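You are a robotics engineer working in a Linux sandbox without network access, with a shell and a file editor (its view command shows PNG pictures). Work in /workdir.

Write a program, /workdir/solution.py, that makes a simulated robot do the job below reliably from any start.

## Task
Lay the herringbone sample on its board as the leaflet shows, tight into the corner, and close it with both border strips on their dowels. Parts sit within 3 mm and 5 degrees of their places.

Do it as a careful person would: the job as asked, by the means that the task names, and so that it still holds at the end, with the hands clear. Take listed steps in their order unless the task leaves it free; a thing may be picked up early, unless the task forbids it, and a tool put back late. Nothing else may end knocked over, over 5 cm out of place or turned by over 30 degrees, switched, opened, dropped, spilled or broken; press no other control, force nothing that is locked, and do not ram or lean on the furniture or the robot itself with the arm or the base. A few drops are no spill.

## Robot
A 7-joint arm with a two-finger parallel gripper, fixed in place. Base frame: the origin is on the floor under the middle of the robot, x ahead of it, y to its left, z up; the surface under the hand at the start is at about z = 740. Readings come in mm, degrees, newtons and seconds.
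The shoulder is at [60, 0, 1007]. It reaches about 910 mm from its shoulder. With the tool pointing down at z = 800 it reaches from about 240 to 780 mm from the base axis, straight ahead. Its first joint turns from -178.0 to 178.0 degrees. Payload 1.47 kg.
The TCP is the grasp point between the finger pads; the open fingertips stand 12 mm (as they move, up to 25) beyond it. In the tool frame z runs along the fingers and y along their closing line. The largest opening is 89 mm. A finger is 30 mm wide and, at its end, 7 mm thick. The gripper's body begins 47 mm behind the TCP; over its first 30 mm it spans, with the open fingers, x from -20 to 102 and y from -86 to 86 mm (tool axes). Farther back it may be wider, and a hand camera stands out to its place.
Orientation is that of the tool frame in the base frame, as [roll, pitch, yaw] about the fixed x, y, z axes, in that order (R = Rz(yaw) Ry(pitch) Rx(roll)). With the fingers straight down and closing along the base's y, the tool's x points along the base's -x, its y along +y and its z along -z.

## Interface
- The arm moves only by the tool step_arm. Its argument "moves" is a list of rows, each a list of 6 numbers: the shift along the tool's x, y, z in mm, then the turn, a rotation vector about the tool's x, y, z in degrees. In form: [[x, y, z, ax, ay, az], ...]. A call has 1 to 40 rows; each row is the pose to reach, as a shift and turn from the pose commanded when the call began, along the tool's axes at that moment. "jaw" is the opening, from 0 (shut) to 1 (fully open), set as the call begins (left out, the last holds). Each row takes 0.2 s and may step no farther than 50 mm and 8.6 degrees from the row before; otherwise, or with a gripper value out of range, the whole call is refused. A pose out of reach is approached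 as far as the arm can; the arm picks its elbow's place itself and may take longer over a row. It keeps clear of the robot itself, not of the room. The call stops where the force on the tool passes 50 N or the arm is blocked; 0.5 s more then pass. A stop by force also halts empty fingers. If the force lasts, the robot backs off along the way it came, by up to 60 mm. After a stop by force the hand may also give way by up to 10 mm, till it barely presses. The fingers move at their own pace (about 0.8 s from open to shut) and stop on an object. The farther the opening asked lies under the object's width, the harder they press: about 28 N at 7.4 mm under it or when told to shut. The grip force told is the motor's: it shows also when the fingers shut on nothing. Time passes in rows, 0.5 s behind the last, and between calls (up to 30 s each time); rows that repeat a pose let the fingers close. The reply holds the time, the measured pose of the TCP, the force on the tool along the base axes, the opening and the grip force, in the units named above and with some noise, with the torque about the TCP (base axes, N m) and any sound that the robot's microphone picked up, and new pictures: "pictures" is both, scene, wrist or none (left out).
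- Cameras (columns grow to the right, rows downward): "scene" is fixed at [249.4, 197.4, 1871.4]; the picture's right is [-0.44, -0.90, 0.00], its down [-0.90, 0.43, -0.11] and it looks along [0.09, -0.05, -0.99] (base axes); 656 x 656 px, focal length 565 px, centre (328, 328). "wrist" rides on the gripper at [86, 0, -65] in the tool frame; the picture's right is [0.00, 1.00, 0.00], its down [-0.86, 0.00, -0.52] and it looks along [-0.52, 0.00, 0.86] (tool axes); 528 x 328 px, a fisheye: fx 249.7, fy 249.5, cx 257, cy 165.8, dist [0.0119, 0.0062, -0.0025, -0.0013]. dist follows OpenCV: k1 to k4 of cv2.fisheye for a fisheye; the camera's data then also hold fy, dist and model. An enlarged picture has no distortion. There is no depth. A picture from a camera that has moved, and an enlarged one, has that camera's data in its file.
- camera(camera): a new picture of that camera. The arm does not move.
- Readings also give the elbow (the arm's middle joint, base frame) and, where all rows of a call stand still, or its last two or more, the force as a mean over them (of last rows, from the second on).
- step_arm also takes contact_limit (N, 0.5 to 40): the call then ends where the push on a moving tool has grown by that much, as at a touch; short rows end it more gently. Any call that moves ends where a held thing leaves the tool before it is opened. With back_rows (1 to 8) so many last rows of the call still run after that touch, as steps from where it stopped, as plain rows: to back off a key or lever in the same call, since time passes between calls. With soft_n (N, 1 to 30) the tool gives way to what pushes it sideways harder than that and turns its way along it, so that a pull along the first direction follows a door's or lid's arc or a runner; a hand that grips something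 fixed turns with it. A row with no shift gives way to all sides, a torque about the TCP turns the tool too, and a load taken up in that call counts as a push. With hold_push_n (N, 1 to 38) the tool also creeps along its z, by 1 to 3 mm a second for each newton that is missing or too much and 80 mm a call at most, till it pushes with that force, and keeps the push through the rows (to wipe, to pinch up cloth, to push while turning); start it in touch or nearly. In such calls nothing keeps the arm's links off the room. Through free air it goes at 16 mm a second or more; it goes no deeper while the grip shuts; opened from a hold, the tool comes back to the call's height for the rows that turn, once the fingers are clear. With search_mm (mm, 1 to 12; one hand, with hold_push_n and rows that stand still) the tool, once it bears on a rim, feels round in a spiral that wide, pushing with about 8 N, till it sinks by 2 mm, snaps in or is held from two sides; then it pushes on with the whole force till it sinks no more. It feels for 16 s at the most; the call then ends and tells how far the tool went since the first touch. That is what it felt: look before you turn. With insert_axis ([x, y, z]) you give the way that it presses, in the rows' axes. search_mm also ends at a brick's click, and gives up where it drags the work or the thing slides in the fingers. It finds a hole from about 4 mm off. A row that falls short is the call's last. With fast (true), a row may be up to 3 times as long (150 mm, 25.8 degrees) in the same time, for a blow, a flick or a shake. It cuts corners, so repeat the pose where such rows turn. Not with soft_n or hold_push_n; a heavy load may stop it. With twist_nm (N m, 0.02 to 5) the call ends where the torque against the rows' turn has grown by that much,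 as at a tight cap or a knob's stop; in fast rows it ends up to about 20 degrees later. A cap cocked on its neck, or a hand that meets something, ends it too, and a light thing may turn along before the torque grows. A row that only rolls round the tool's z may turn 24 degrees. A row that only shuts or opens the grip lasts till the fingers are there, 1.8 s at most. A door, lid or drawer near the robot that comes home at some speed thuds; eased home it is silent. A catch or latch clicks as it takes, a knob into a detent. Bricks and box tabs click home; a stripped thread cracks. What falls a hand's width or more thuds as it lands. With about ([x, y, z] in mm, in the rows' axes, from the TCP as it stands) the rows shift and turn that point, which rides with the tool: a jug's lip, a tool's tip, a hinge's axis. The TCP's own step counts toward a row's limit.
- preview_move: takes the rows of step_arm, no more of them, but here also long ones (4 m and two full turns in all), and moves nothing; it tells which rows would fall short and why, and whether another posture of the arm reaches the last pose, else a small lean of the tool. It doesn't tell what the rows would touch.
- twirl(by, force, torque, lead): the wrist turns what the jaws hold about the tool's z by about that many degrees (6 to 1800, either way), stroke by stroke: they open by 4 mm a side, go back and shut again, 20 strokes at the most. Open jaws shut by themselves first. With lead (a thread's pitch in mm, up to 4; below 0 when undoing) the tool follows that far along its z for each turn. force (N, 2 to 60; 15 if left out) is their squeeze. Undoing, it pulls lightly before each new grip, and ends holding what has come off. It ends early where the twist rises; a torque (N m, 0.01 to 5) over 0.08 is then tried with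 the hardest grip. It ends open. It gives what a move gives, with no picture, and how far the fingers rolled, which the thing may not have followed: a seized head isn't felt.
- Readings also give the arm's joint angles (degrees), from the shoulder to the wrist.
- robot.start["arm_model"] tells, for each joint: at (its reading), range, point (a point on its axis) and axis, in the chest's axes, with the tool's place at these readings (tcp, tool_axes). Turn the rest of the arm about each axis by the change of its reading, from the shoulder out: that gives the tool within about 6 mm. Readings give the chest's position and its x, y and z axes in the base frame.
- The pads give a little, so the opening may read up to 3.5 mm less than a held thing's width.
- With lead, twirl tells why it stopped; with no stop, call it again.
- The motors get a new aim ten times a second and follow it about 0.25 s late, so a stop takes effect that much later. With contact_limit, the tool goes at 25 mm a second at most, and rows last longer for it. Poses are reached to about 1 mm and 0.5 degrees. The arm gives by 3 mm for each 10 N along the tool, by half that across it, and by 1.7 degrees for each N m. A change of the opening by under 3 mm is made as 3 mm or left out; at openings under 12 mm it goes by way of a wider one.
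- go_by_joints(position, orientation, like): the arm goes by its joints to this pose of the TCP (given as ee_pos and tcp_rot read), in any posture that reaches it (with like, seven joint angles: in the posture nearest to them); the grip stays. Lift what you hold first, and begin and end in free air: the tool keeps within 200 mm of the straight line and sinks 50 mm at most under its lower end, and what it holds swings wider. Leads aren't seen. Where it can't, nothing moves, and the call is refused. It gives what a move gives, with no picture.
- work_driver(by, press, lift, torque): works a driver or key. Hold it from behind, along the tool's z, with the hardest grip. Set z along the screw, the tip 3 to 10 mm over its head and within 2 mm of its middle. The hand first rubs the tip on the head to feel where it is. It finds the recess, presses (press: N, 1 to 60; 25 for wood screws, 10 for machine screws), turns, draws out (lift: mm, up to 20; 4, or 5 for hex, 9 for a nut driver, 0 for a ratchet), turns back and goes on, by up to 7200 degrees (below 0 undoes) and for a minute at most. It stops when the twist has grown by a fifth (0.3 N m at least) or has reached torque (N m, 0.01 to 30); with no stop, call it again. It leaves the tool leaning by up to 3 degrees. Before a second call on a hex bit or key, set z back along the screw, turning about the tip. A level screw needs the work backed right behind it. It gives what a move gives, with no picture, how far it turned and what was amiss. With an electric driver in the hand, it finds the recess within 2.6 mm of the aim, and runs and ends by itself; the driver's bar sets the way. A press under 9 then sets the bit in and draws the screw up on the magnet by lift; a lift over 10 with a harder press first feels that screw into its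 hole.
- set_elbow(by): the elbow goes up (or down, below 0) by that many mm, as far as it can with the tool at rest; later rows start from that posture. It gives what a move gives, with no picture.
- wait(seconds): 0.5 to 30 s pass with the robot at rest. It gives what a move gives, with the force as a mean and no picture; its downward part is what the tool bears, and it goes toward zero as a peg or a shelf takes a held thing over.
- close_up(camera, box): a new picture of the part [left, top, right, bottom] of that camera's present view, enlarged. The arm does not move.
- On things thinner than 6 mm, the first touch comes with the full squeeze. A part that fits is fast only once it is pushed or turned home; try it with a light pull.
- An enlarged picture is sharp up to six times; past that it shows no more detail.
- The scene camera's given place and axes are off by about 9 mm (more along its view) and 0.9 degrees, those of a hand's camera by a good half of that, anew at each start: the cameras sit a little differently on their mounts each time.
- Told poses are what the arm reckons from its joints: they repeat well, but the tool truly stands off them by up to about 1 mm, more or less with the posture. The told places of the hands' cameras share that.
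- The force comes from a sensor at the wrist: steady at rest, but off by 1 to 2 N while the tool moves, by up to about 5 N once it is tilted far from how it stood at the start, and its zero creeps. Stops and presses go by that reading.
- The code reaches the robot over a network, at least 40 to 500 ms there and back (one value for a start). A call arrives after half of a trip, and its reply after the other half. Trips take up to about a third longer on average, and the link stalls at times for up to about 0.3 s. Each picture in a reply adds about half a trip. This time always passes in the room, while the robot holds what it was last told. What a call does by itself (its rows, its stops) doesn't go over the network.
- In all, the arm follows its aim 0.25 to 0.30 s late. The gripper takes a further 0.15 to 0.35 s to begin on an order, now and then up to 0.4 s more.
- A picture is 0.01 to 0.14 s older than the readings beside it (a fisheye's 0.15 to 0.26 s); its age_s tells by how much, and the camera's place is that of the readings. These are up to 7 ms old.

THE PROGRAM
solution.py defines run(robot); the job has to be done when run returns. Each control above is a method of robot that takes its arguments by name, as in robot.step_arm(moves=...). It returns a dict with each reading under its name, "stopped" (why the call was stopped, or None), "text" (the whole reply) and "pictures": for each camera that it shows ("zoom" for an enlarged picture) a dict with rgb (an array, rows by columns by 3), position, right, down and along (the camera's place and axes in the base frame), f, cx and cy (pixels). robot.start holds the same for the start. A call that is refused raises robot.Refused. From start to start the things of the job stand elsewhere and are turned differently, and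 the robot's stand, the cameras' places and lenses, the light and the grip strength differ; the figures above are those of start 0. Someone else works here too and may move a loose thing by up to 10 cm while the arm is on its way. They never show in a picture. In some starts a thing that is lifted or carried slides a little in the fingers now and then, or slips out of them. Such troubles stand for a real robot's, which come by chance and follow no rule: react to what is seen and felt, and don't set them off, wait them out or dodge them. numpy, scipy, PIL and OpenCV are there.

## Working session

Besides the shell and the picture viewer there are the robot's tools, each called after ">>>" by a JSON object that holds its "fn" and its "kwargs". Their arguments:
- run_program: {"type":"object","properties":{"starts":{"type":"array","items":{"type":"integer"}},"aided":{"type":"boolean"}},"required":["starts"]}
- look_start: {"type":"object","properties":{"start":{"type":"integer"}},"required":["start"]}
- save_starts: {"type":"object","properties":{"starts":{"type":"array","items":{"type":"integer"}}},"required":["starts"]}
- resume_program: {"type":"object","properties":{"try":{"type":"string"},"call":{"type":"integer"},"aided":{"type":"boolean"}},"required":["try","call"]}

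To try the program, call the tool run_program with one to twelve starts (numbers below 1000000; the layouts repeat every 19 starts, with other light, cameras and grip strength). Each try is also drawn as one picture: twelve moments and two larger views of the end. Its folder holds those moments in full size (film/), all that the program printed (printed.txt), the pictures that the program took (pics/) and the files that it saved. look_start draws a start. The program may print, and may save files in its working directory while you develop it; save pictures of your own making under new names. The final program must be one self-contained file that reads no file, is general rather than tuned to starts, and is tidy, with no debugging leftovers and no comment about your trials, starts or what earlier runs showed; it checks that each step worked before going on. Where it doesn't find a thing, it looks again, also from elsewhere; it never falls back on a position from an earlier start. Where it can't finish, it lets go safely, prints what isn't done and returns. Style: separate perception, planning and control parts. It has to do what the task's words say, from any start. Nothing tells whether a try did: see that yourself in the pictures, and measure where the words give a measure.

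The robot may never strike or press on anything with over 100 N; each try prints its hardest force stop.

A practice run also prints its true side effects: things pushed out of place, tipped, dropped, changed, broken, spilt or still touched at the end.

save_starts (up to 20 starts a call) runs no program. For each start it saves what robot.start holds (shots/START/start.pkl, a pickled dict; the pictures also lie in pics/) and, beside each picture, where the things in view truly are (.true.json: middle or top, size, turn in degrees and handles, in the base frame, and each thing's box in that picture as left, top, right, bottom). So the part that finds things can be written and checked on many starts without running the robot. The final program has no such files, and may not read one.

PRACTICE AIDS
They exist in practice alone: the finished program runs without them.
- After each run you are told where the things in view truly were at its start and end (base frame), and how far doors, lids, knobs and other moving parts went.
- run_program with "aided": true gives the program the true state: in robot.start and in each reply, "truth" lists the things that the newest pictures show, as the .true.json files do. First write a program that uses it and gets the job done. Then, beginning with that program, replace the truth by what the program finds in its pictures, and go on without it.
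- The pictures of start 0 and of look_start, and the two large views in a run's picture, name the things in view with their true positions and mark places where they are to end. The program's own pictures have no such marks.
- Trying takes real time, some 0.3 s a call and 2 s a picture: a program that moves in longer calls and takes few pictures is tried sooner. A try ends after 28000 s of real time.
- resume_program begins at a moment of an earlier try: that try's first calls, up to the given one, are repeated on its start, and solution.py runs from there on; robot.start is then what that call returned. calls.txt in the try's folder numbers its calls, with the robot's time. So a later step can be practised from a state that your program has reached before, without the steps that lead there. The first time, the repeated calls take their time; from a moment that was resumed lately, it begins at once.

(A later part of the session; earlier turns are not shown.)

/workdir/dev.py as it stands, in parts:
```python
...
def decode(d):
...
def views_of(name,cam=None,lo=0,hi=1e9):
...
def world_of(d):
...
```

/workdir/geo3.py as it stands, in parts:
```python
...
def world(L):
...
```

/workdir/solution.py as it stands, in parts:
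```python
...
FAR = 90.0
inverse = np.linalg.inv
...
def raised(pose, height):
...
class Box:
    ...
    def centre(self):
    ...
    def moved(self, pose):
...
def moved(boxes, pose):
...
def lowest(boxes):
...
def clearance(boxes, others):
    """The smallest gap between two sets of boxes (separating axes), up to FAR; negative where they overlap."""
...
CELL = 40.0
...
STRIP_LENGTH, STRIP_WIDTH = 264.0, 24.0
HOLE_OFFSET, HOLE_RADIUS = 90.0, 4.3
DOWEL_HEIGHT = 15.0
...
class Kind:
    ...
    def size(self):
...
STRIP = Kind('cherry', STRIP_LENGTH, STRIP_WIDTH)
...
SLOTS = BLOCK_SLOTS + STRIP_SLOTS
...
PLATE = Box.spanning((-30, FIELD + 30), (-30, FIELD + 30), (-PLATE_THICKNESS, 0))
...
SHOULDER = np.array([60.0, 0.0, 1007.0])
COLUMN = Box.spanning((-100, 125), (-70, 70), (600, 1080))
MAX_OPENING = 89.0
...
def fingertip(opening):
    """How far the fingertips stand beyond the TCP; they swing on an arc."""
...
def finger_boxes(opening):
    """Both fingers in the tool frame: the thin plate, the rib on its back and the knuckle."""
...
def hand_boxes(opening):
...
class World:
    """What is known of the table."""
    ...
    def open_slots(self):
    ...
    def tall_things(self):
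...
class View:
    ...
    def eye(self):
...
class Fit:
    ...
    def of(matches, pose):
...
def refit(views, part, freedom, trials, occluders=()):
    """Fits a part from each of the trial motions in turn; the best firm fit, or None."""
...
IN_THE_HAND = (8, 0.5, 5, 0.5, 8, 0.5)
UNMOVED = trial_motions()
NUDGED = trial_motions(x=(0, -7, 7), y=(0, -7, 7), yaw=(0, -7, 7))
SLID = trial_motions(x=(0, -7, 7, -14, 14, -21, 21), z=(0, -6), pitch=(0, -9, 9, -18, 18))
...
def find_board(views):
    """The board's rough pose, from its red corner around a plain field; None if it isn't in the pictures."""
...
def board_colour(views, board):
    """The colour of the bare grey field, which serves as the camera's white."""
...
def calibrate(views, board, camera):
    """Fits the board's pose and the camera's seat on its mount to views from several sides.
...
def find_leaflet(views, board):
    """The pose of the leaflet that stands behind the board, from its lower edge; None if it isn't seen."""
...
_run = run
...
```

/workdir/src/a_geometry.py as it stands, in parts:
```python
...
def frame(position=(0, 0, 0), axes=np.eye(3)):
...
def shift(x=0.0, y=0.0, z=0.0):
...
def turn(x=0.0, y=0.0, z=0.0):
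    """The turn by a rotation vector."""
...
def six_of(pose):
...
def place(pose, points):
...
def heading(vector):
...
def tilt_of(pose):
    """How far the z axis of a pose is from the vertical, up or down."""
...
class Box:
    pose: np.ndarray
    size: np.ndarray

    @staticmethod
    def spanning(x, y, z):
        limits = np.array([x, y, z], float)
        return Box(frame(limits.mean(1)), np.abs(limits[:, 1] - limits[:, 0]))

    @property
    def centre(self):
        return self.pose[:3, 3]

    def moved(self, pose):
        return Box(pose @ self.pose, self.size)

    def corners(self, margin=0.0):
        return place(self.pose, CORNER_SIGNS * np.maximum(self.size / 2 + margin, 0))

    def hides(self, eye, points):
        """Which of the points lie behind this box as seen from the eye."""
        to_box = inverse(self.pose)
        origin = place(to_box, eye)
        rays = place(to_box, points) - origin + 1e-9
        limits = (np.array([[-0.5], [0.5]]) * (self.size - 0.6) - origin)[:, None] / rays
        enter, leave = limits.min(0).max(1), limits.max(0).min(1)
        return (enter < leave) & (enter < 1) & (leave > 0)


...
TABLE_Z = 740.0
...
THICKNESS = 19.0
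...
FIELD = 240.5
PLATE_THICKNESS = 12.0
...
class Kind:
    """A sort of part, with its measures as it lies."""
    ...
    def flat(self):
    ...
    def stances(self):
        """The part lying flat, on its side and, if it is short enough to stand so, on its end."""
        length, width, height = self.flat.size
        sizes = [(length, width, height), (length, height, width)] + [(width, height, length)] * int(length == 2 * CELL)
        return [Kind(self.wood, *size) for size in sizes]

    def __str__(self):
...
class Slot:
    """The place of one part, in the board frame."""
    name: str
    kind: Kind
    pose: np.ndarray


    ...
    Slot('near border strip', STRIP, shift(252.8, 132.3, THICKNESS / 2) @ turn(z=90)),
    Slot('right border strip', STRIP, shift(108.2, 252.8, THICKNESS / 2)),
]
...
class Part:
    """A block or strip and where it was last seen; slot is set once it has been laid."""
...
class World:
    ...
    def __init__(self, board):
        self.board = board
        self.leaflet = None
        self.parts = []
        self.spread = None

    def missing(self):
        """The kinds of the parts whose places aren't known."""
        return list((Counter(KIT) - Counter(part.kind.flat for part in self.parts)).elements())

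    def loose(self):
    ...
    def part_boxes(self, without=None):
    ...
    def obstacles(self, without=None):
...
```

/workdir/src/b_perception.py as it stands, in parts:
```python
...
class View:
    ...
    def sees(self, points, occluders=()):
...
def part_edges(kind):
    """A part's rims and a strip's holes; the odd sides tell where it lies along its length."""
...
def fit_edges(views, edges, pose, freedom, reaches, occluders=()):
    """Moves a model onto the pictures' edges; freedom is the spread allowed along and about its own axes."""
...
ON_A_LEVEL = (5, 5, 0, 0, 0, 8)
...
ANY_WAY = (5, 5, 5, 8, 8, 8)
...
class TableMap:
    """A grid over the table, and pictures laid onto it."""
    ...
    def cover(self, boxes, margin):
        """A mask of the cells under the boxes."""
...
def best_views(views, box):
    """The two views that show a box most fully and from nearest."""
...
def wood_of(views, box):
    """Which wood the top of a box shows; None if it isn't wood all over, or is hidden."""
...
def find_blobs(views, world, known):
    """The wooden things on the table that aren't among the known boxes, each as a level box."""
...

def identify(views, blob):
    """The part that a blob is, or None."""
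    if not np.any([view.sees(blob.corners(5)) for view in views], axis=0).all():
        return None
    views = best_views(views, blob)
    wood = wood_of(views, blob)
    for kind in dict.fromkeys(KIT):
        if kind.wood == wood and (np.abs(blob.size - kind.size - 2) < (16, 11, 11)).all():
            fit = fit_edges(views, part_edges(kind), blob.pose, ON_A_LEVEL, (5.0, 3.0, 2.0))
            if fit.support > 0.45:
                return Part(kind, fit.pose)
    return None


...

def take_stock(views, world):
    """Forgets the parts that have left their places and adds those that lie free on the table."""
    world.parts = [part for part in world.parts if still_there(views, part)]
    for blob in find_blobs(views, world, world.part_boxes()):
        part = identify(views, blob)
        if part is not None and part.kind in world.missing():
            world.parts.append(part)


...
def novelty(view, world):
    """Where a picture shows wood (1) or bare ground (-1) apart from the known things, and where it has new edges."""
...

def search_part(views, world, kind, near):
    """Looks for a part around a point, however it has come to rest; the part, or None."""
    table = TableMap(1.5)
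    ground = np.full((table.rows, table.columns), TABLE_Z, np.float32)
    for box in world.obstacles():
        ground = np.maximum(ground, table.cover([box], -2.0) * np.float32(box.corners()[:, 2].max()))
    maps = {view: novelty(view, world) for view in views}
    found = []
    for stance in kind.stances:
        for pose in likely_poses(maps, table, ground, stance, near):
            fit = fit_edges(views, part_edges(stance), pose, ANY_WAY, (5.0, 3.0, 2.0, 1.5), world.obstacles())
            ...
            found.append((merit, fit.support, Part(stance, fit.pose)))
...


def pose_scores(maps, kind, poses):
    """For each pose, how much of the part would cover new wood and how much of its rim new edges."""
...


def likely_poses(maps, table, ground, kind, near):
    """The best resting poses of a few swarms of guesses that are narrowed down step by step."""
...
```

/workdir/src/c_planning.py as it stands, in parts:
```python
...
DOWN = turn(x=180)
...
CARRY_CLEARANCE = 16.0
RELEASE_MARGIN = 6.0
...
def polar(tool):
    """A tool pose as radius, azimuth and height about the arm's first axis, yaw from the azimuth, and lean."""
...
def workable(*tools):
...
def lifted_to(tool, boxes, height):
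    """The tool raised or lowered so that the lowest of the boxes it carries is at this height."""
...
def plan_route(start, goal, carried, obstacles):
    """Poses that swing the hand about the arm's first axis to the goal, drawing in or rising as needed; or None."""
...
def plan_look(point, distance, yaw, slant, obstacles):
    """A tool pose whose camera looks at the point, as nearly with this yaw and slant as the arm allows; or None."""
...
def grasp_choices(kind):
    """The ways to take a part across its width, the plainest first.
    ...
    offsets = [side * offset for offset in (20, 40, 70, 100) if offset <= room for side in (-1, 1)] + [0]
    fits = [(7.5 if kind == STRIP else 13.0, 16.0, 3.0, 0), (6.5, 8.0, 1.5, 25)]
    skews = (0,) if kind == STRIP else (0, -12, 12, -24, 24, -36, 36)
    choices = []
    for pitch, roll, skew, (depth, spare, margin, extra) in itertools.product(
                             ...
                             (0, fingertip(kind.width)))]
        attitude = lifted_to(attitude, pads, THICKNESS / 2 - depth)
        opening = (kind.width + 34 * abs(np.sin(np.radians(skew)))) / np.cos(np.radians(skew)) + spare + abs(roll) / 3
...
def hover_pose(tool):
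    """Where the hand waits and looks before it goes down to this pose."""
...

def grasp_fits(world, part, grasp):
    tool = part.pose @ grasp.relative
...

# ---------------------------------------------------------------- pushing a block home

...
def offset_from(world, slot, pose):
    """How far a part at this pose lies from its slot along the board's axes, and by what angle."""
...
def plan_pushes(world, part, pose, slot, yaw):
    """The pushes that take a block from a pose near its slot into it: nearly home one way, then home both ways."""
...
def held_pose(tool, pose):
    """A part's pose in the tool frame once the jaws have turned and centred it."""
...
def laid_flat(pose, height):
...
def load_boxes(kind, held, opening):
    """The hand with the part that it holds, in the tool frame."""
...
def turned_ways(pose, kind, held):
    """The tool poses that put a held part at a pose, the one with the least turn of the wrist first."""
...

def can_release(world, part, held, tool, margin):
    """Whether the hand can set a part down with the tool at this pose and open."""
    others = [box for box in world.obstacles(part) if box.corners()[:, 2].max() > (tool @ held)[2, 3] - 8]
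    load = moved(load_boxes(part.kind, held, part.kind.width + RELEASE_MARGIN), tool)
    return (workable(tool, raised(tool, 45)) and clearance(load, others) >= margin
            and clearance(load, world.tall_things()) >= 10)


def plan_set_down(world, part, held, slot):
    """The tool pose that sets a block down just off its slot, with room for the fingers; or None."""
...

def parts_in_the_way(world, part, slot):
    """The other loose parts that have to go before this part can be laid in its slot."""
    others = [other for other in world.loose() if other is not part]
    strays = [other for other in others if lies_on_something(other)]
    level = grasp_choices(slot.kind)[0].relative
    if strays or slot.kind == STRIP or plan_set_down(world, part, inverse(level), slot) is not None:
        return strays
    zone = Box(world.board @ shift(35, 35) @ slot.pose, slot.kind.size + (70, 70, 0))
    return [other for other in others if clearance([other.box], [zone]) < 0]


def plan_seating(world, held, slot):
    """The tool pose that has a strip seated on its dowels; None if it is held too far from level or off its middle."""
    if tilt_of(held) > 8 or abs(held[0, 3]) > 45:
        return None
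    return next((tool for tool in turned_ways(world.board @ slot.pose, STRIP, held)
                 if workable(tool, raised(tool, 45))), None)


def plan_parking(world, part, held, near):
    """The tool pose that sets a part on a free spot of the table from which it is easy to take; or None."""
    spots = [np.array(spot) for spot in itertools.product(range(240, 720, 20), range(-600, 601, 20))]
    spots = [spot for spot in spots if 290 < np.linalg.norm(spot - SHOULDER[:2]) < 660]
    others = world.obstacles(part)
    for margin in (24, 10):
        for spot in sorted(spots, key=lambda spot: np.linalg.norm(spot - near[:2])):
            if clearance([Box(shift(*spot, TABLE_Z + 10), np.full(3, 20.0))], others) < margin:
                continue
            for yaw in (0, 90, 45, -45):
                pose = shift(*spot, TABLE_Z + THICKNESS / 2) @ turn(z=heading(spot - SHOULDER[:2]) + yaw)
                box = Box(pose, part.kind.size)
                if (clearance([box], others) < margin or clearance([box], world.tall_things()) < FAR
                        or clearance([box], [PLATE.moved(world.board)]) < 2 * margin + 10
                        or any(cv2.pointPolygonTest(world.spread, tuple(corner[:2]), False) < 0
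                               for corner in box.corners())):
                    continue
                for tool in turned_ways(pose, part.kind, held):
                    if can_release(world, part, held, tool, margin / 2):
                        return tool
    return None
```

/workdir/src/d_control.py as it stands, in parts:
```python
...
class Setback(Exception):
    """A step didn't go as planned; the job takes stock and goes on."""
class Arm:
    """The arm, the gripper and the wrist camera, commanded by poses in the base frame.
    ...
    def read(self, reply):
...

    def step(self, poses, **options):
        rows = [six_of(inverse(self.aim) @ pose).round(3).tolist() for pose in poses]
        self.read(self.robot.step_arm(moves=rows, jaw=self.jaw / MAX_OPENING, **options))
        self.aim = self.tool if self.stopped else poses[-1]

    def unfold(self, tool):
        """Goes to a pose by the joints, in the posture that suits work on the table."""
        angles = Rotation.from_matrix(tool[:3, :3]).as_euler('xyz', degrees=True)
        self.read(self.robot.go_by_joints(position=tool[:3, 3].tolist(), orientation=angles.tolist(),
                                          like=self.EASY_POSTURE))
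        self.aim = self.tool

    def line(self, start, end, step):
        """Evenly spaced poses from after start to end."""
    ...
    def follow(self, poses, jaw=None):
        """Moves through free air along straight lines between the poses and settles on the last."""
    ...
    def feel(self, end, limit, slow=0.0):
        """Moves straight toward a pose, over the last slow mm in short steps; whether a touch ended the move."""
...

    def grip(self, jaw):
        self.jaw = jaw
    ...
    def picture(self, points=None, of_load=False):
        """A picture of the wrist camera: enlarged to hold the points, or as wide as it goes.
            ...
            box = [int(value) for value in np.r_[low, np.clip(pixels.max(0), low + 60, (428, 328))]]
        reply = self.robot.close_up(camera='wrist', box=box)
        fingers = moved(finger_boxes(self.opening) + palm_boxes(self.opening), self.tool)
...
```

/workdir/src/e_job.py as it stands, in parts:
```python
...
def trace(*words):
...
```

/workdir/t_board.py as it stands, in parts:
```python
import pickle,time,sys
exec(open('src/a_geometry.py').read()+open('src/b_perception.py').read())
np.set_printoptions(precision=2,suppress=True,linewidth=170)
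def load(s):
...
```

View /workdir/v/show.png

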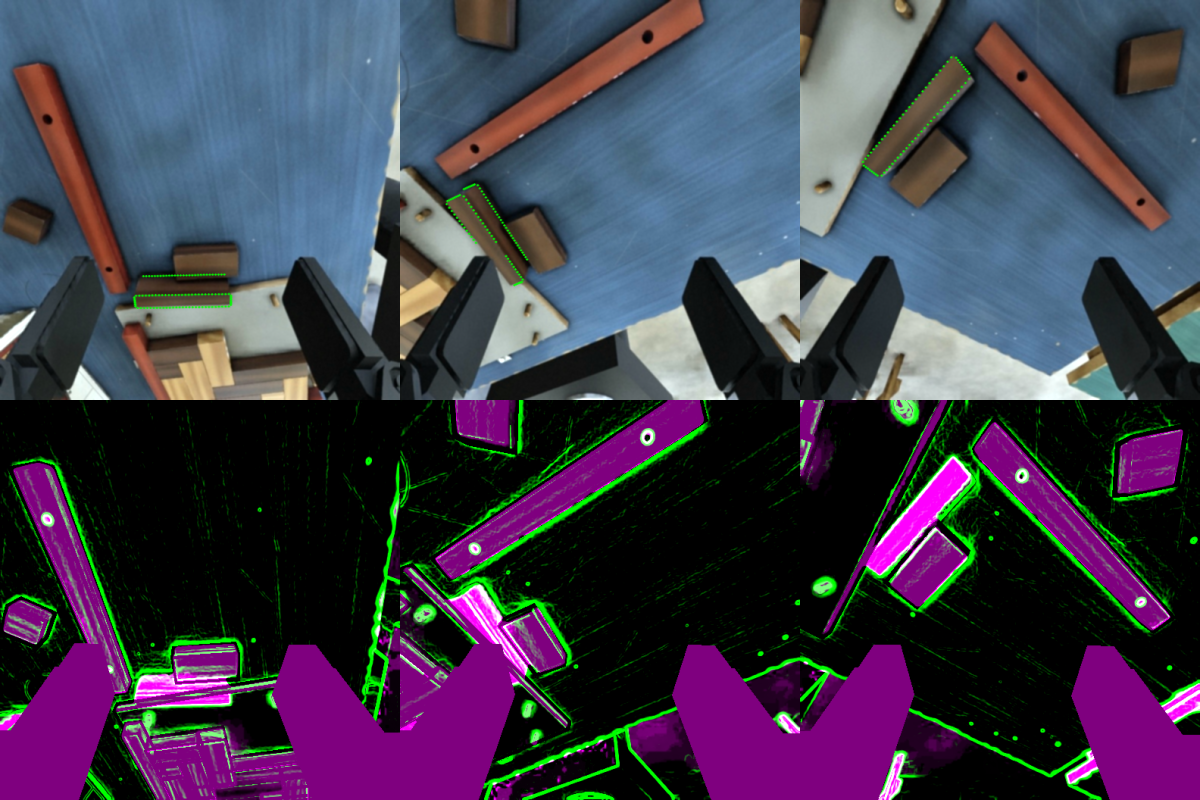

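```bash
cd /workdir && python3 - <<'EOF'
import re
def sub(path, old, new, count=1):
    s=open(path).read()
    assert s.count(old)>=1, (path, old)
    open(path,'w').write(s.replace(old,new,count))

A='src/a_geometry.py'
sub(A,'''        return [Kind(self.wood, *size) for size in sizes]
''','''        return [Kind(self.wood, *map(float, size)) for size in sizes]
''')
sub(A,'''    """The place of one part, in the board frame."""
    name: str
    kind: Kind
    pose: np.ndarray
''','''    """The place of one part in the board frame, and the way along x and y into the corner that it is laid against."""
    name: str
    kind: Kind
    pose: np.ndarray
    inward: tuple = (-1, -1)
''')
sub(A,"shift(108.2, 252.8, THICKNESS / 2)),","shift(108.2, 252.8, THICKNESS / 2), (1, -1)),")
sub(A,'''    @property
    def box(self):
        return Box(self.pose, self.kind.size)

''','''    @property
    def box(self):
        return Box(self.pose, self.kind.size)

    @property
    def astray(self):
        """Whether it is anything but flat on the table."""
        return self.kind != self.kind.flat or self.box.corners()[:, 2].max() > TABLE_Z + THICKNESS + 4

''')
sub(A,'''        self.spread = None

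''','''        self.spread = None
        self.failed_grasps = []

''')
sub(A,'''    def missing(self):''','''    @property
    def middle(self):
        return place(self.board, (FIELD / 2, FIELD / 2, 0))

    def forget(self, part):
        self.parts = [other for other in self.parts if other is not part]

    def missing(self):''')

B='src/b_perception.py'
sub(B,'''def identify(views, blob):
    """The part that a blob is, or None."""''','''def identify(views, blob, support):
    """The part that a blob is, if that share of its edges shows; else None."""''')
sub(B,'''            if fit.support > 0.45:
                return Part''','''            if fit.support > support:
                return Part''')
sub(B,'''def take_stock(views, world):
    """Forgets the parts that have left their places and adds those that lie free on the table."""''','''def take_stock(views, world, support=0.45):
    """Forgets the parts that have left their places and adds those that lie flat and free on the table."""''')
sub(B,"part = identify(views, blob)","part = identify(views, blob, support)")
s=open(B).read()
i=s.index('def search_part(');j=s.index('def pose_scores(')
s=s[:i]+'''def search_part(views, world, near):
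    """Looks around a point for any of the missing parts, however it has come to rest; the likeliest, or None."""
    table = TableMap(1.5)
    ground = np.full((table.rows, table.columns), TABLE_Z, np.float32)
    for box in world.obstacles():
        ground = np.maximum(ground, table.cover([box], -2.0) * np.float32(box.corners()[:, 2].max()))
    maps = {view: novelty(view, world) for view in views}
    best_merit, best = 1.4, None
    for kind in [stance for kind in dict.fromkeys(world.missing()) for stance in kind.stances]:
        for pose in likely_poses(maps, table, ground, kind, near):
            for fit, bonus in resting_fits(views, world, kind, pose):
                part = Part(kind, fit.pose)
                merit = (fit.support + pose_scores(maps, kind, fit.pose[None])[0] + bonus
                         + 0.2 * (wood_of(views, part.box) == kind.wood) - tilt_of(fit.pose) / 600)
                trace('    candidate', kind, kind.height, round(merit, 2), round(fit.support, 2), six_of(fit.pose)) if merit > 1.9 else None
                if fit.support > 0.5 and merit > best_merit:
                    best_merit, best = merit, part
    trace('  search', round(best_merit, 2), best and (str(best.kind), best.kind.height, six_of(best.pose)))
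    return best


def resting_fits(views, world, kind, pose):
    """A part's fit with any tilt and, with a bonus as the likelier case, its fit on the nearest level that can bear it."""
    edges, reaches = part_edges(kind), (5.0, 3.0, 2.0, 1.5)
    free = fit_edges(views, edges, pose, ANY_WAY, reaches, world.obstacles())
    if tilt_of(free.pose) > 15:
        return [(free, 0.0)]
    top = place(free.pose, (0, 0, kind.height / 2))
    levels = TABLE_Z + np.array([0, PLATE_THICKNESS, THICKNESS, PLATE_THICKNESS + THICKNESS])
    level = levels[np.abs(levels + kind.height - top[2]).argmin()]
    pose = shift(*top[:2], level + kind.height / 2) @ turn(z=heading(free.pose[:, 0]))
    return [(free, 0.0), (fit_edges(views, edges, pose, ON_A_LEVEL, reaches, world.obstacles()), 0.12)]


'''+s[j:]
open(B,'w').write(s)
EOF
cat > t1.py <<'EOF'
from dev import *
w,cam=world_of(pickle.load(open('s016.pkl','rb')))
w.parts.pop()
V,cam=views_of('016_start0',cam,383);V=list(V.values())
for b in find_blobs(V,w,w.part_boxes()):
    print('blob',b.centre,b.size,[s for s in np.arange(0.3,1,0.05) if identify(V,b,s)][-1:])
t=time.time();p=search_part(V,w,np.array([496.,-108]));print(time.time()-t,p and (p.kind,six_of(p.pose)))
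for p in w.loose():
    vs=best_views(V,p.box)
    if vs[0].sees(p.box.corners()).all(): print(p.kind,fit_edges(vs,part_edges(p.kind),p.pose,ON_A_LEVEL,(5.,3.,2.)).support)
EOF
python3 t1.py; ls v | head -50
```

```text
blob [ 487.9 -146.5  749.5] [135.1  28.3  19. ] []
blob [ 117.6 -314.6  749.5] [42.  17.7 19. ] []
blob [ 499.8 -570.8  749.5] [44.1 25.2 19. ] []
    candidate long walnut block 19.0 1.98 0.79 [ 492.6 -154.1  757.2  -49.1    5.3   -9. ]
    candidate long walnut block 40.0 2.37 0.8 [ 493.8 -147.5  760.     9.3    0.   -10.2]
    candidate long walnut block 40.0 2.43 0.86 [ 493.2 -151.   760.     0.     0.   -10.1]
    candidate long walnut block 40.0 2.36 0.8 [ 493.8 -147.5  760.     0.   -13.7  169.2]
    candidate long walnut block 40.0 2.36 0.85 [ 493.2 -151.   760.     0.     0.   169.9]
  search 2.43 ('long walnut block', 40.0, array([ 493.2, -151. ,  760. ,    0. ,    0. ,  -10.1]))
2.7094132900238037 (Kind(wood='walnut', length=120.0, width=19.0, height=40.0), array([ 493.2, -151. ,  760. ,    0. ,    0. ,  -10.1]))
border strip 0.9914529914529915
short walnut block 1.0
square walnut block 0.9154929577464789
a.png
m0.png
m1.png
m2.png
m3.png
show.png
```

```bash
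cd /workdir && python3 - <<'EOF'
def sub(path, old, new, count=1):
    s=open(path).read()
    assert s.count(old)>=1, (path, old)
    open(path,'w').write(s.replace(old,new,count))
def between(path,a,b,new):
    s=open(path).read();i=s.index(a);j=s.index(b,i) if b else len(s)
    open(path,'w').write(s[:i]+new+s[j:])
C='src/c_planning.py'
sub(C,'''    fits = [(7.5 if kind == STRIP else 13.0, 16.0, 3.0, 0), (6.5, 8.0, 1.5, 25)]
    skews = (0,) if kind == STRIP else (0, -12, 12, -24, 24, -36, 36)
''','''    fits = [(7.5 if kind.flat == STRIP else 13.0, 16.0, 3.0, 0), (6.5, 8.0, 1.5, 25)]
    skews = (0, -12, 12, -24, 24, -36, 36) if kind.width == CELL else (0,)
''')
sub(C,"attitude = lifted_to(attitude, pads, THICKNESS / 2 - depth)","attitude = lifted_to(attitude, pads, kind.height / 2 - depth)")
between(C,'def grasp_fits(','# ---------------------------------------------------------------- pushing a block home','''def approach_pose(part, tool):
    """Where the fingers start to feel their way down along the part's sides."""
    return shift(*part.pose[:3, 2] * 22) @ tool


def grasp_fits(world, part, grasp):
    tool = part.pose @ grasp.relative
    if (tilt_of(tool) > 55 or (grasp.skew and tilt_of(part.pose) > 3)
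            or any(np.linalg.norm(six_of(inverse(tool) @ failed)) < 10 for failed in world.failed_grasps)
            or not workable(tool, raised(tool, 45), hover_pose(tool))):
        return False
    others, hand = world.obstacles(part), hand_boxes(grasp.opening)
    closed = moved(finger_boxes(part.kind.width), tool)
    turned = shift(*tool[:3, 3]) @ turn(z=grasp.skew) @ shift(*-tool[:3, 3]) @ raised(part.pose, 1.0)
    return (lowest(closed + moved(hand, tool)) > TABLE_Z + 2.5
            and all(clearance(moved(hand, pose), others) >= grasp.margin for pose in (tool, approach_pose(part, tool)))
            and clearance(closed, others) >= 0.5 and clearance(moved(hand, tool), [part.box]) >= 2.0
            and (not grasp.skew or clearance([Box(turned, part.kind.size)], others) >= 0.9)
            and all(clearance(moved(hand, pose), world.tall_things()) >= 10 for pose in (tool, hover_pose(tool))))


def plan_grasp(world, parts):
    """The part among these to take next, with its grasp; or None. Easy grasps and parts at the board go first."""
    best_cost, best = np.inf, None
    for part in parts:
        remoteness = 0.5 * min(clearance([part.box], [PLATE.moved(world.board)]), 45) - 8 * part.box.centre[2]
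        for grasp in grasp_choices(part.kind):
            if grasp.cost + remoteness >= best_cost:
                break
            cost = grasp.cost + remoteness + 0.02 * abs(polar(part.pose @ grasp.relative)[3])
            if cost < best_cost and grasp_fits(world, part, grasp):
                best_cost, best = cost, (part, grasp)
    return best


def plan_drag(world, part):
    """Where shut fingers press on a part that can't be taken, and the level way that they draw it; or None."""
    top, fingers = place(part.pose, (0, 0, part.kind.height / 2)), finger_boxes(0)
    others = world.obstacles(part)
    beside = [box for box in others if box.corners()[:, 2].max() > part.box.corners()[:, 2].min() + 3]
    core = Box(raised(part.pose, 1.5), part.kind.size - 2)
    now = min(clearance([core], beside), 0.0)
    ways = [turn(z=angle)[:3, 0] * length for angle in heading(part.pose[:, 0]) + np.arange(0, 360, 22.5)
            for length in (18, 35)]

    def worth(way):
        gaps = [clearance([core.moved(shift(*way * share))], beside) for share in np.linspace(0.2, 1, 5)]
        awkward = max(abs(np.linalg.norm((top + way - SHOULDER)[:2]) - 480) - 180, 0)
        return min(gaps[-1], 20) - awkward + 0.02 * np.linalg.norm(way) - 100 * (min(gaps) < now - 0.5)

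    for way in sorted(ways, key=worth, reverse=True)[:8]:
        for pitch, yaw in itertools.product((0, 15, -15, 30, 45), (0, 90, -90)):
            attitude = turn(z=heading(top - SHOULDER)) @ turn(y=-pitch) @ turn(z=yaw) @ DOWN
            press = lifted_to(shift(*top) @ attitude @ shift(z=-fingertip(0)), fingers, top[2])
            poses = [press, shift(*way) @ press, raised(press, 45)]
            if workable(*poses) and all(clearance(moved(hand_boxes(0), pose), others + world.tall_things()) > -1
                                        for pose in poses):
                return press, way
    return None


''')
between(C,'def can_release(','def plan_set_down(','''def can_release(world, part, held, tool, margin):
    """Whether the hand can set a part down with the tool at this pose and open."""
    load = moved(load_boxes(part.kind, held, part.kind.width + RELEASE_MARGIN), tool)
    others = [box for box in world.obstacles(part) if box.corners()[:, 2].max() > lowest(load) + 1.5]
    return (workable(tool, raised(tool, 45), tool @ shift(z=-25)) and lowest(load[:-1]) > lowest(load[-1:]) + 1
            and clearance(load, others) >= margin and clearance(load, world.tall_things()) >= 10)


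''')
between(C,'def parts_in_the_way(','def plan_seating(','''def parts_in_the_way(world, part, slot):
    """The other loose parts that have to go before this part can be laid in its slot."""
    if slot.kind == STRIP:
        zone = Box(world.board @ slot.pose, STRIP.size + (16, 44, 0))
    elif plan_set_down(world, part, inverse(grasp_choices(slot.kind)[0].relative), slot) is None:
        zone = Box(world.board @ shift(35, 35) @ slot.pose, slot.kind.size + (70, 70, 0))
    else:
        return []
    return [other for other in world.loose() if other is not part and clearance([other.box], [zone]) < 0]


def neighbours(world, parts):
    """The other loose parts that lie so near these as to keep the fingers off."""
    return [other for other in world.loose()
            if other not in parts and clearance([other.box], [part.box for part in parts]) < 25]


''')
between(C,'def plan_parking(',None,'''def plan_parking(world, part, held, near):
    """The tool pose that sets a part on a free spot of the table from which it is easy to take; or None.

    A part that is held on its side or end is set down leaning so far that it will sink flat.
    """
    spots = [np.array(spot) for spot in itertools.product(range(240, 720, 20), range(-600, 601, 20))]
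    spots = [spot for spot in spots if 290 < np.linalg.norm(spot - SHOULDER[:2]) < 660]
    others, keep_off = world.obstacles(part), [PLATE.moved(world.board)]
    leans = (0,) if part.kind == part.kind.flat else (45, -45)
    for margin in (24, 10):
        for spot in sorted(spots, key=lambda spot: np.linalg.norm(spot - near[:2])):
            if clearance([Box(shift(*spot, TABLE_Z + 10), np.full(3, 20.0))], others) < margin:
                continue
            for yaw, lean in itertools.product((0, 90, 45, -45), leans):
                pose = shift(*spot) @ turn(z=heading(spot - SHOULDER[:2]) + yaw) @ turn(x=lean)
                pose = lifted_to(pose, [Box(np.eye(4), part.kind.size)], TABLE_Z)
                box = Box(pose, part.kind.size + (0, 30 * bool(lean), 0))
                if (clearance([box], others) < margin or clearance([box], world.tall_things()) < FAR
                        or clearance([box], keep_off) < 2 * margin + 10
                        or any(cv2.pointPolygonTest(world.spread, tuple(corner[:2]), False) < 0
                               for corner in box.corners())):
                    continue
                for tool in turned_ways(pose, part.kind, held):
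                    if can_release(world, part, held, tool, margin / 2):
                        return tool
    return None
''')

D='src/d_control.py'
sub(D,'''    def step(self, poses, **options):
        rows = [six_of(inverse(self.aim) @ pose).round(3).tolist() for pose in poses]
        self.read(self.robot.step_arm(moves=rows, jaw=self.jaw / MAX_OPENING, **options))
''','''    def call(self, control, **arguments):
        try:
            return getattr(self.robot, control)(**arguments)
        except self.robot.Refused as refusal:
            raise Setback('the robot refused a call (%s)' % refusal)

    def step(self, poses, **options):
        rows = [six_of(inverse(self.aim) @ pose).round(3).tolist() for pose in poses]
        self.read(self.call('step_arm', moves=rows, jaw=self.jaw / MAX_OPENING, **options))
''')
sub(D,'''        self.read(self.robot.go_by_joints(position=tool[:3, 3].tolist(), orientation=angles.tolist(),
                                          like=self.EASY_POSTURE))
''','''        self.read(self.call('go_by_joints', position=tool[:3, 3].tolist(), orientation=angles.tolist(),
                            like=self.EASY_POSTURE))
''')
sub(D,"self.robot.close_up(camera='wrist', box=box)","self.call('close_up', camera='wrist', box=box)")
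sub(D,'''    def grip(self, jaw):''','''    def wipe(self, way, force):
        """Moves along a level way while the fingertips keep pressing."""
        self.step([self.aim] * 3 + self.line(self.aim, shift(*way) @ self.aim, 3.0), hold_push_n=force)
        self.aim = self.tool

    def grip(self, jaw):''')
EOF
cat > src/e_job.py <<'EOF'


# ======================================================================================
# The job
# ======================================================================================

class Failure(Exception):
    """The job can't be finished."""


def trace(*words):
    print(*words)


class Job:
    """The steps of the job. part is the one being worked on; held is its pose in the tool frame while it is carried."""
    STEPS_PER_SLOT = 16

    def __init__(self, robot):
        self.arm = Arm(robot)
        self.world = None
        self.part = None
        self.held = None

    # ------------------------------------------------------------ getting about and looking

    @property
    def load(self):
        return None if self.held is None else self.part

    def obstacles(self):
        return [COLUMN] if self.world is None else self.world.obstacles(self.load) + self.world.tall_things()

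    def carried(self, opening):
        return hand_boxes(opening) if self.load is None else load_boxes(self.load.kind, self.held, opening)

    def clear_of_table(self, tool):
        """The pose, raised if need be so that the hand and its load pass over all parts."""
        top = TABLE_Z + 60 if self.world is None else self.world.top(self.load)
        clear = lifted_to(tool, self.carried(min(self.arm.opening, 40)), top + CARRY_CLEARANCE)
        return clear if clear[2, 3] > tool[2, 3] else tool

    def travel(self, goal, jaw=None):
        """Rises clear of the parts and goes to the goal."""
        start = self.clear_of_table(self.arm.aim)
        if start[2, 3] > self.arm.aim[2, 3] + 3:
            self.arm.follow([start])
        route = plan_route(start, goal, self.carried(max(self.arm.opening, jaw or 0)), self.obstacles())
        if route is None:
            raise Setback('there is no free way for the hand')
        self.arm.follow(route, jaw)

    def look_at(self, point, distance, yaw=0.0, slant=0.0, around=None):
        """A list with a view of the point, or an empty one if the camera can't get there."""
        tool = plan_look(point, distance, yaw, slant, self.obstacles())
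        if tool is None:
            return []
        self.travel(tool, MAX_OPENING)
        return [self.arm.picture(around)]

    def survey(self, ahead=-40):
        """Views that cover the table around the board."""
        middle = np.r_[self.world.middle[:2], TABLE_Z]
        offsets = (460, 230, 0, -230, -460)[::1 if self.arm.tool[1, 3] > middle[1] else -1]
        return [view for offset in offsets for view in self.look_at(middle + (ahead, offset, 0), 420)]

    # ------------------------------------------------------------ finding everything

    def locate_board(self):
        self.arm.unfold(plan_look((480, 30, TABLE_Z), 450, 0, 0, [COLUMN]))
        views = [self.arm.picture()]
        for point in (None, (450, 250), (450, -250), (620, 0), (350, 0)):
            views += [] if point is None else self.look_at((*point, TABLE_Z), 450)
            board = find_board(views)
            if board is not None:
                self.arm.camera.white = board_colour(views, board)
                self.world = World(board)
                return
        raise Failure('the board was not found')

    def locate_leaflet(self, views):
        """Finds the leaflet, which the hand has to keep clear of."""
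        world = self.world
        for aside in (None, 0, -200, 200):
            if aside is not None:
                views = views + self.look_at(place(world.board, (-90, FIELD / 2 + aside, 0)), 440, 0, 15)
            world.leaflet = find_leaflet(views, world.board)
            trace('leaflet', None if world.leaflet is None else six_of(world.leaflet))
            if world.leaflet is not None:
                return
        print('The leaflet was not seen; the hand keeps off the space behind the board.')
        world.leaflet = world.board @ shift(-110, FIELD / 2, -PLATE_THICKNESS) @ turn(z=180)

    def measure_board(self, views):
        """Looks at the board from several sides and heights to learn its exact place and the camera's seat."""
        world = self.world
        views = sorted(views, key=lambda view: np.linalg.norm(view.eye - world.middle))[:3]
        rounds = ((((90, 120), 330, -90, -12), ((20, 20), 230, 0, -30), ((150, 120), 330, 90, -25)),
                  (((120, 120), 380, 50, 10), ((120, 120), 380, -50, -30)))
        for looks in rounds:
            for spot, distance, yaw, slant in looks:
                views += self.look_at(place(world.board, (*spot, 0)), distance, yaw, slant)
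            fit = calibrate(views, world.board, self.arm.camera)
            trace('board', fit.pose[:3, 3], round(heading(fit.pose[:, 0]), 2), round(fit.support, 2), six_of(self.arm.camera.mount))
            if fit.support > 0.65:
                world.board = fit.pose
                return
        raise Failure('the board could not be measured')

    def set_up(self):
        self.locate_board()
        world = self.world
        views = self.survey()
        self.locate_leaflet(views)
        self.measure_board(views)
        self.locate_leaflet(views)
        self.find_parts(views)
        corners = np.concatenate([box.corners() for box in world.obstacles()])
        world.spread = cv2.convexHull(corners[:, :2].astype(np.float32))

    def search_around(self, point):
        """Looks closely and from three sides for missing parts around a point."""
        world, spot = self.world, np.r_[point[:2], TABLE_Z + THICKNESS]
        facing = heading(spot - SHOULDER)
        views = [view for yaw in (-70, 0, 70) for view in self.look_at(spot, 290, facing + yaw, -20)]
        if not views:
            return
        take_stock(views, world, support=0.85)
        trace('  search around', spot, 'missing', [str(kind) for kind in world.missing()])
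        while world.missing() and (part := search_part(views, world, spot)) is not None:
            world.parts.append(part)

    def find_parts(self, views):
        """Takes stock of the whole table, and looks closely at any wood that the views leave unexplained."""
        world = self.world
        take_stock(views, world)
        trace('missing', [str(kind) for kind in world.missing()])
        leads = [blob.centre for blob in find_blobs(views, world, world.part_boxes())
                 if blob.size[0] < STRIP_LENGTH + 130 and np.linalg.norm(blob.centre - SHOULDER) < 950]
        for lead in sorted(leads, key=lambda lead: np.linalg.norm(lead - world.middle))[:4] + [world.middle]:
            if world.missing():
                self.search_around(lead)

    # ------------------------------------------------------------ taking and putting down

    def sight(self, part):
        """Finds a part anew in a close picture, together with the loose parts next to it."""
        world = self.world
        views = [self.arm.picture(part.box.corners(35))]
        fit = refit(views, part, ON_A_LEVEL, NUDGED, world.obstacles(part))
        if fit is None:
            raise Setback('the %s is not where it was' % part.kind)
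        trace('  sight', part.kind, six_of(inverse(part.pose) @ fit.pose)[[0, 1, 5]], round(fit.support, 2))
        part.pose = fit.pose
        for other in neighbours(world, [part]):
            fit = refit(views, other, ON_A_LEVEL, UNMOVED, world.obstacles(other))
            other.pose = other.pose if fit is None else fit.pose

    def pick(self, part, grasp):
        """Takes a part and lifts it; False if a closer look shows that the grasp doesn't fit."""
        arm, world, self.part = self.arm, self.world, part
        trace('  pick', part.kind, part.kind.height, six_of(part.pose), 'cost', grasp.cost, polar(part.pose @ grasp.relative))
        self.travel(hover_pose(part.pose @ grasp.relative), grasp.opening)
        self.sight(part)
        if not grasp_fits(world, part, grasp):
            return False
        tool = part.pose @ grasp.relative
        world.failed_grasps.append(tool)
        arm.follow([approach_pose(part, tool)])
        if arm.feel(tool, 6):
            raise Setback('a finger landed on something beside the %s' % part.kind)
        arm.grip(0)
        if abs(arm.opening - part.kind.width) > 4:
            trace('width', arm.opening)
            raise Setback('the fingers missed the %s' % part.kind)
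        world.failed_grasps.pop()
        self.held = held_pose(arm.tool, part.pose)
        arm.follow([self.clear_of_table(arm.aim)])
        return True

    def check_hold(self):
        """Measures how the part sits in the fingers."""
        arm, kind = self.arm, self.load.kind
        if abs(arm.opening - kind.width) > 4:
            raise Setback('the %s slipped out' % kind)
        expected = Part(kind, arm.tool @ self.held)
        fit = refit([arm.picture(expected.box.corners(15), of_load=True)], expected, IN_THE_HAND, SLID)
        if fit is None:
            raise Setback('the %s sits oddly in the fingers' % kind)
        trace('  hold', six_of(inverse(expected.pose) @ fit.pose), round(fit.support, 2))
        self.held = inverse(arm.tool) @ fit.pose

    def carry_to(self, plan):
        """Carries the load over the pose that plan gives for its hold; that pose, or None if there is none."""
        for _ in range(3):
            tool = plan()
            if tool is None:
                return None
            above = self.clear_of_table(tool)
            self.travel(above)
            self.check_hold()
            tool = plan()
            if tool is not None and np.linalg.norm(six_of(inverse(above) @ self.clear_of_table(tool))) < 5:
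                return tool
        raise Setback('the %s keeps sliding in the fingers' % self.load.kind)

    def let_go(self):
        self.arm.grip(self.load.kind.width + RELEASE_MARGIN)
        self.held = None

    def put_down(self, tool):
        """Lowers the load till it stands and lets go."""
        arm, part = self.arm, self.load
        arm.follow([self.clear_of_table(tool)])
        touched = arm.feel(raised(tool, -3), 4, slow=7)
        height = arm.tool[2, 3] - tool[2, 3]
        trace('  down', touched, round(height, 1), six_of(inverse(tool) @ arm.tool))
        if height > 3.5 or abs(arm.opening - part.kind.width) > 4:
            raise Setback('the %s did not come down where it should' % part.kind)
        part.pose = laid_flat(arm.tool @ self.held, (tool @ self.held)[2, 3])
        self.let_go()

    def park(self):
        """Puts the load flat on a free spot of the table."""
        arm, part, near = self.arm, self.load, self.arm.tool[:3, 3]
        tool = self.carry_to(lambda: plan_parking(self.world, part, self.held, near))
        if tool is None:
            raise Setback('there is no free spot for the %s' % part.kind)
        trace('  park', six_of(tool @ self.held))
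        self.put_down(tool)
        if part.kind != part.kind.flat:
            arm.follow(arm.line(arm.aim, arm.aim @ shift(z=-25), 5))
            self.find_again()

    def drag(self, part):
        """Draws a part that the fingers can't get around to where there is more room."""
        arm, self.part = self.arm, part
        plan = plan_drag(self.world, part)
        if plan is None:
            raise Failure('the %s can be neither taken nor moved' % part.kind)
        press, way = plan
        trace('  drag', part.kind, six_of(part.pose), way)
        self.travel(self.clear_of_table(raised(press, 20)), 0)
        arm.grip(0)
        if arm.feel(raised(press, -8), 3, slow=16):
            arm.wipe(way, 7)
        self.find_again()

    # ------------------------------------------------------------ laying

    def push(self, push):
        arm = self.arm
        fingers = finger_boxes(push.opening)
        level = self.world.board[2, 3] + THICKNESS + 7
        if abs(arm.jaw - push.opening) > 1:
            self.travel(self.clear_of_table(push.start), push.opening)
            arm.grip(push.opening)
        arm.follow([lifted_to(arm.aim, fingers, level)] * 2 + [lifted_to(push.start, fingers, level)])
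        if arm.feel(push.start, 6):
            raise Setback('a finger landed on something on the board')
        way = push.end[:3, 3] - push.start[:3, 3]
        way /= np.linalg.norm(way)
        touched = arm.feel(shift(*way * 7) @ push.end if push.home else push.end, 6, slow=9 if push.home else 0)
        trace('  push', push.home, touched, round((arm.tool[:3, 3] - push.end[:3, 3]) @ way, 1), arm.force, push.opening, polar(push.end)[3:])
        arm.follow([shift(*way * (way @ (arm.tool[:3, 3] - arm.aim[:3, 3]) - 4)) @ arm.aim])

    def push_home(self, part, slot, pushes):
        self.part = part
        for push in pushes:
            self.push(push)
        part.pose = self.world.board @ slot.pose
        self.check_laid(part, slot)

    def check_laid(self, part, slot):
        """Looks at a part that should be in its slot, and books it as laid if it is."""
        world = self.world
        point = place(part.pose, (0, 0, THICKNESS / 2))
        views = self.look_at(point, 190, heading(self.arm.tool[:, 0]), -20, part.box.corners(30))
        fit = refit(views, part, ON_A_LEVEL, NUDGED, world.obstacles(part))
        if fit is None:
            raise Setback('the %s is not in its place' % slot.name)
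        offset, angle = offset_from(world, slot, fit.pose)
        trace('  laid', slot.name, offset, round(angle, 2), round(fit.support, 2))
        gaps = -offset[:2] * slot.inward
        if gaps.max() < 1.8 and gaps.min() > -3 and abs(angle) < 1.5:
            part.slot = slot
        else:
            part.pose = fit.pose

    def thread_strip(self, slot):
        """Lowers the held strip onto its dowels; the corner that it belongs in guides it."""
        arm, world = self.arm, self.world
        inward = world.board[:3, :2] @ slot.inward
        for bias in (1.2, 2.5, 0.0):
            tool = plan_seating(world, self.held, slot)
            if tool is None:
                break
            tool = raised(tool, DOWEL_HEIGHT + 2)
            beside, against = (shift(*inward * way) @ tool for way in (-4 - bias, bias))
            arm.follow([raised(beside, 8)])
            if not arm.feel(beside, 4):
                arm.follow(arm.line(beside, against, 2.0))
                trace('  against', six_of(inverse(against) @ arm.tool), arm.force)
                deepest = lifted_to(against, finger_boxes(STRIP_WIDTH), world.board[2, 3] + THICKNESS + 0.5)
                touched = arm.feel(deepest, 10, slow=25)
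                trace('  seat', touched, six_of(inverse(deepest) @ arm.tool), arm.force)
                self.check_hold()
                holes = place(arm.tool @ self.held, [(side * HOLE_OFFSET, 0, -THICKNESS / 2) for side in (-1, 1)])
                trace('  holes', holes[:, 2] - world.board[2, 3])
                if holes[:, 2].max() < world.board[2, 3] + DOWEL_HEIGHT - 3:
                    return
            trace('  not threaded', six_of(inverse(beside) @ arm.tool))
            arm.follow([raised(arm.aim, 15)])
            self.check_hold()
        raise Setback('the %s would not go onto its dowels' % slot.name)

    def press_strip(self, part):
        """Presses a strip down in its middle and over both dowels, and feels that it lies flat."""
        arm = self.arm
        attitude = turn(z=heading(arm.tool[:, 0])) @ DOWN
        for along in (0, -HOLE_OFFSET, HOLE_OFFSET):
            top = place(part.pose, (0.8 * along, 0, THICKNESS / 2))
            press = lifted_to(shift(*top) @ attitude, finger_boxes(0), top[2])
            self.travel(raised(press, 20), 0)
            arm.grip(0)
            for force in (12, 35):
                arm.feel(raised(press, -14), force, slow=26)
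                height = arm.tool[2, 3] - press[2, 3] + 0.3 * max(arm.force[2], 0)
                trace('  press', force, arm.stopped is not None, round(arm.tool[2, 3] - press[2, 3], 1), arm.force)
                if height < 1.2:
                    break
        if height > 2.2:
            raise Setback('the border strip would not go down')

    def seat_strip(self, slot):
        part = self.load
        self.thread_strip(slot)
        part.pose = self.world.board @ slot.pose
        self.let_go()
        self.press_strip(part)
        self.check_laid(part, slot)

    def lay_load(self, slot):
        """Takes the load to its slot, or parks it to take it anew if it can't be laid as it is held."""
        if slot.kind == STRIP:
            tool = self.carry_to(lambda: plan_seating(self.world, self.held, slot))
            return self.park() if tool is None else self.seat_strip(slot)
        tool = self.carry_to(lambda: plan_set_down(self.world, self.load, self.held, slot))
        return self.park() if tool is None else self.put_down(tool)

    def advance(self, slot):
        """Does the next thing that brings a part into this slot."""
        world = self.world
        parts = [part for part in world.loose() if part.kind == slot.kind]
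        for part in parts:
            pushes = slot.kind != STRIP and plan_pushes(world, part, part.pose, slot, heading(self.arm.tool[:, 0]))
            if pushes:
                return self.push_home(part, slot, pushes)
        wanted = [part for part in world.loose() if part.astray] or parts
        if not wanted:
            return self.find_parts(self.survey(np.random.uniform(-150, 80)))
        choice = plan_grasp(world, wanted)
        if choice is not None and choice[0] in parts:
            choice = plan_grasp(world, parts_in_the_way(world, choice[0], slot)) or choice
        choice = choice or plan_grasp(world, neighbours(world, wanted))
        if choice is None:
            return self.drag(wanted[0])
        if self.pick(*choice):
            return self.lay_load(slot) if choice[0] in parts else self.park()
        return None

    # ------------------------------------------------------------ after a setback

    def empty_hand(self):
        """Sets down gently whatever the hand still holds, and lets go."""
        arm = self.arm
        if self.load is not None:
            arm.grip(0)
            if arm.opening > 5:
                with contextlib.suppress(Setback):
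                    arm.follow([raised(arm.aim, 30)])
                    tool = plan_parking(self.world, self.load, self.held, arm.tool[:3, 3])
                    if tool is not None:
                        self.travel(raised(self.clear_of_table(tool), 30))
                arm.grip(0)
            if arm.opening > 5:
                arm.feel(lifted_to(arm.aim, finger_boxes(arm.opening), TABLE_Z + 2), 4)
            self.part.pose, self.held = arm.tool @ self.held, None
        if arm.jaw == 0 and arm.opening > 5:
            arm.grip(min(arm.opening + 10, MAX_OPENING))

    def withdraw(self):
        """Draws the empty hand up and away from the parts."""
        arm = self.arm
        back = arm.aim @ shift(z=-15)
        arm.follow([back, raised(back, max(TABLE_Z + 130 - back[2, 3], 0))])

    def find_again(self):
        """Looks for the part that was being worked on: around its last known place, then all over the table."""
        self.withdraw()
        if self.part is not None and self.part.slot is None:
            self.world.forget(self.part)
            self.search_around(self.part.box.centre)
        if self.world.missing():
            self.find_parts(self.survey())

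    def recover(self):
        for _ in range(3):
            with contextlib.suppress(Setback):
                self.empty_hand()
                return self.find_again()
        raise Failure('the hand could not get free')

    # ------------------------------------------------------------ the whole

    def lay_all(self):
        steps = Counter()
        while self.world.open_slots():
            slot = self.world.open_slots()[0]
            steps[slot] += 1
            trace(slot.name, steps[slot])
            if steps[slot] > self.STEPS_PER_SLOT:
                raise Failure('the %s would not go into its place' % slot.name)
            try:
                self.advance(slot)
            except Setback as setback:
                print('Taking stock again: %s.' % setback)
                self.recover()

    def leave(self):
        with contextlib.suppress(Setback):
            self.empty_hand()
        with contextlib.suppress(Setback):
            self.withdraw()


def run(robot):
    job = Job(robot)
    try:
        job.set_up()
        job.lay_all()
    except (Failure, Setback) as reason:
        print('Not finished: %s.' % reason)
    job.leave()
EOF
cat > src/z_dev.py <<'EOF'


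# ---- DEV ONLY
import pickle as _pickle, time as _time, traceback as _tb, base64 as _b64
np.set_printoptions(precision=1, suppress=True, linewidth=170)
_STATE = None
_MODE = None
class _Rec:
    def __init__(s, robot):
        s.r, s.log, s.Refused = robot, [], robot.Refused
        s.start = robot.start
    def __getattr__(s, name):
        def call(**kw):
            try:
                r = getattr(s.r, name)(**kw)
            except s.Refused as e:
                s.log.append((name, kw, str(e))); raise
            d = {k: v for k, v in r.items() if k not in ('pictures',)}
            d['pictures'] = {k: dict(p, rgb=cv2.imencode('.jpg', np.asarray(p['rgb'], np.uint8), [1, 95])[1]) for k, p in (r.get('pictures') or {}).items()}
            s.log.append((name, kw, d)); return r
        return call
def _dump(job):
    w = job.world
    return dict(board=w.board, leaflet=w.leaflet, spread=w.spread, mount=job.arm.camera.mount, white=job.arm.camera.white, jaw=job.arm.jaw, aim=job.arm.aim,
                failed=list(w.failed_grasps),
                parts=[(p.kind.wood, p.kind.length, p.kind.width, p.kind.height, p.pose.copy(), None if p.slot is None else SLOTS.index(p.slot)) for p in w.parts])
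def _load(job, d):
    w = job.world = World(d['board']); w.leaflet = d['leaflet']; w.spread = d['spread']; job.arm.camera.mount = d['mount']; job.arm.camera.white = d['white']
    w.parts = [Part(Kind(*p[:4]), p[4], None if p[5] is None else SLOTS[p[5]]) for p in d['parts']]
    job.arm.jaw = d['jaw']; job.arm.aim = d['aim']; w.failed_grasps = d['failed']
def _devrun(robot, _run=run):
    rec = _Rec(robot); t = _time.process_time()
    import builtins
    lines = []; states = {}
    def tr(*w): lines.append('[%d] ' % len(rec.log) + ' '.join(str(x) for x in w))
    def pr(*w): tr(*w); builtins.print(*w)
    globals()['trace'] = tr; globals()['print'] = pr
    if not hasattr(Job, '_advance'): Job._advance, Job._set_up = Job.advance, Job.set_up
    def advance(job, slot):
        states[len(rec.log)] = _dump(job); return Job._advance(job, slot)
    Job.advance = advance
    if _STATE:
        def set_up(job):
            if 'ee_pos' not in robot.start: pass
            _load(job, _pickle.loads(_b64.b64decode(_STATE)))
        Job.set_up = set_up
    try:
        _MODE(rec) if _MODE else _run(rec)
    except Exception:
        pr(_tb.format_exc())
    builtins.print('calls', len(rec.log), 'cpu %.0f' % (_time.process_time() - t))
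    open('trace.txt', 'w').write('\n'.join(lines) + '\n')
    _pickle.dump(dict(start={k: v for k, v in robot.start.items() if k != 'pictures'}, log=rec.log, states=states), open('log.pkl', 'wb'))
run = _devrun
EOF
cat > build.sh <<'EOF'
#!/bin/bash
# build.sh [final | resume RUN CALL | mode FILE]
cd /workdir
if [ "$1" = final ]; then cat src/[a-e]_*.py | python3 strip.py > solution.py; else cat src/[a-e]_*.py src/z_dev.py > solution.py; fi
while [ $# -gt 0 ]; do
 if [ "$1" = resume ]; then python3 - "$2" "$3" >> solution.py <<'PY'
import sys,pickle,glob,base64
L=pickle.load(open(sorted(glob.glob('/workdir/runs/*%s*'%sys.argv[1]))[-1]+'/log.pkl','rb'))
print('_STATE = %r'%base64.b64encode(pickle.dumps(L['states'][int(sys.argv[2])])).decode())
PY
 shift 3
 elif [ "$1" = mode ]; then cat "$2" >> solution.py; shift 2
 else shift; fi
done
python3 -m py_compile solution.py && wc -l solution.py
EOF
./build.sh; cat t_plan.py; ls shots | head -50 | tr '\n' ' '; python3 -m pyflakes solution.py 2>&1 | head
```

```text
1896 solution.py
import time,pickle,glob,sys
exec(''.join(open(f).read() for f in sorted(glob.glob('src/[a-e]_*.py'))))
np.set_printoptions(precision=1,suppress=True,linewidth=170)
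for cx,cy in ((525,150),(725,150),(525,200),(625,50)):
    w=World(shift(cx,cy,752)@turn(z=180));w.leaflet=shift(cx+85,cy-120,740)
    t=time.time();out=[]
    for slot in BLOCK_SLOTS:
        p=Part(slot.kind,shift(400,400,749.5));w.parts.append(p)
        _,g=plan_grasp(w,[p]);held=held_pose(p.pose@g.relative,p.pose)
        tool=plan_set_down(w,p,held,slot)
        if tool is None: out.append((slot.name,None))
        else:
            P=plan_pushes(w,p,tool@held,slot,heading(tool[:,0]))
            out.append((offset_from(w,slot,tool@held)[0][:2],[(int(q.opening),int(round(wrap(heading(q.end[:,0])))),int(round(tilt_of(q.end)))) for q in P]))
        p.pose=w.board@slot.pose;p.slot=slot
    print(cx,cy,time.time()-t)
    for o in out: print('  ',*o) if cx==525 and cy==150 or o[1] is None else 0
0 1 10 100 101 102 103 104 105 106 107 108 109 11 110 111 112 113 114 115 116 117 118 12 13 14 15 16 17 18 2 3 4 5 6 7 8 9 
python3.13: No module named pyflakes
```

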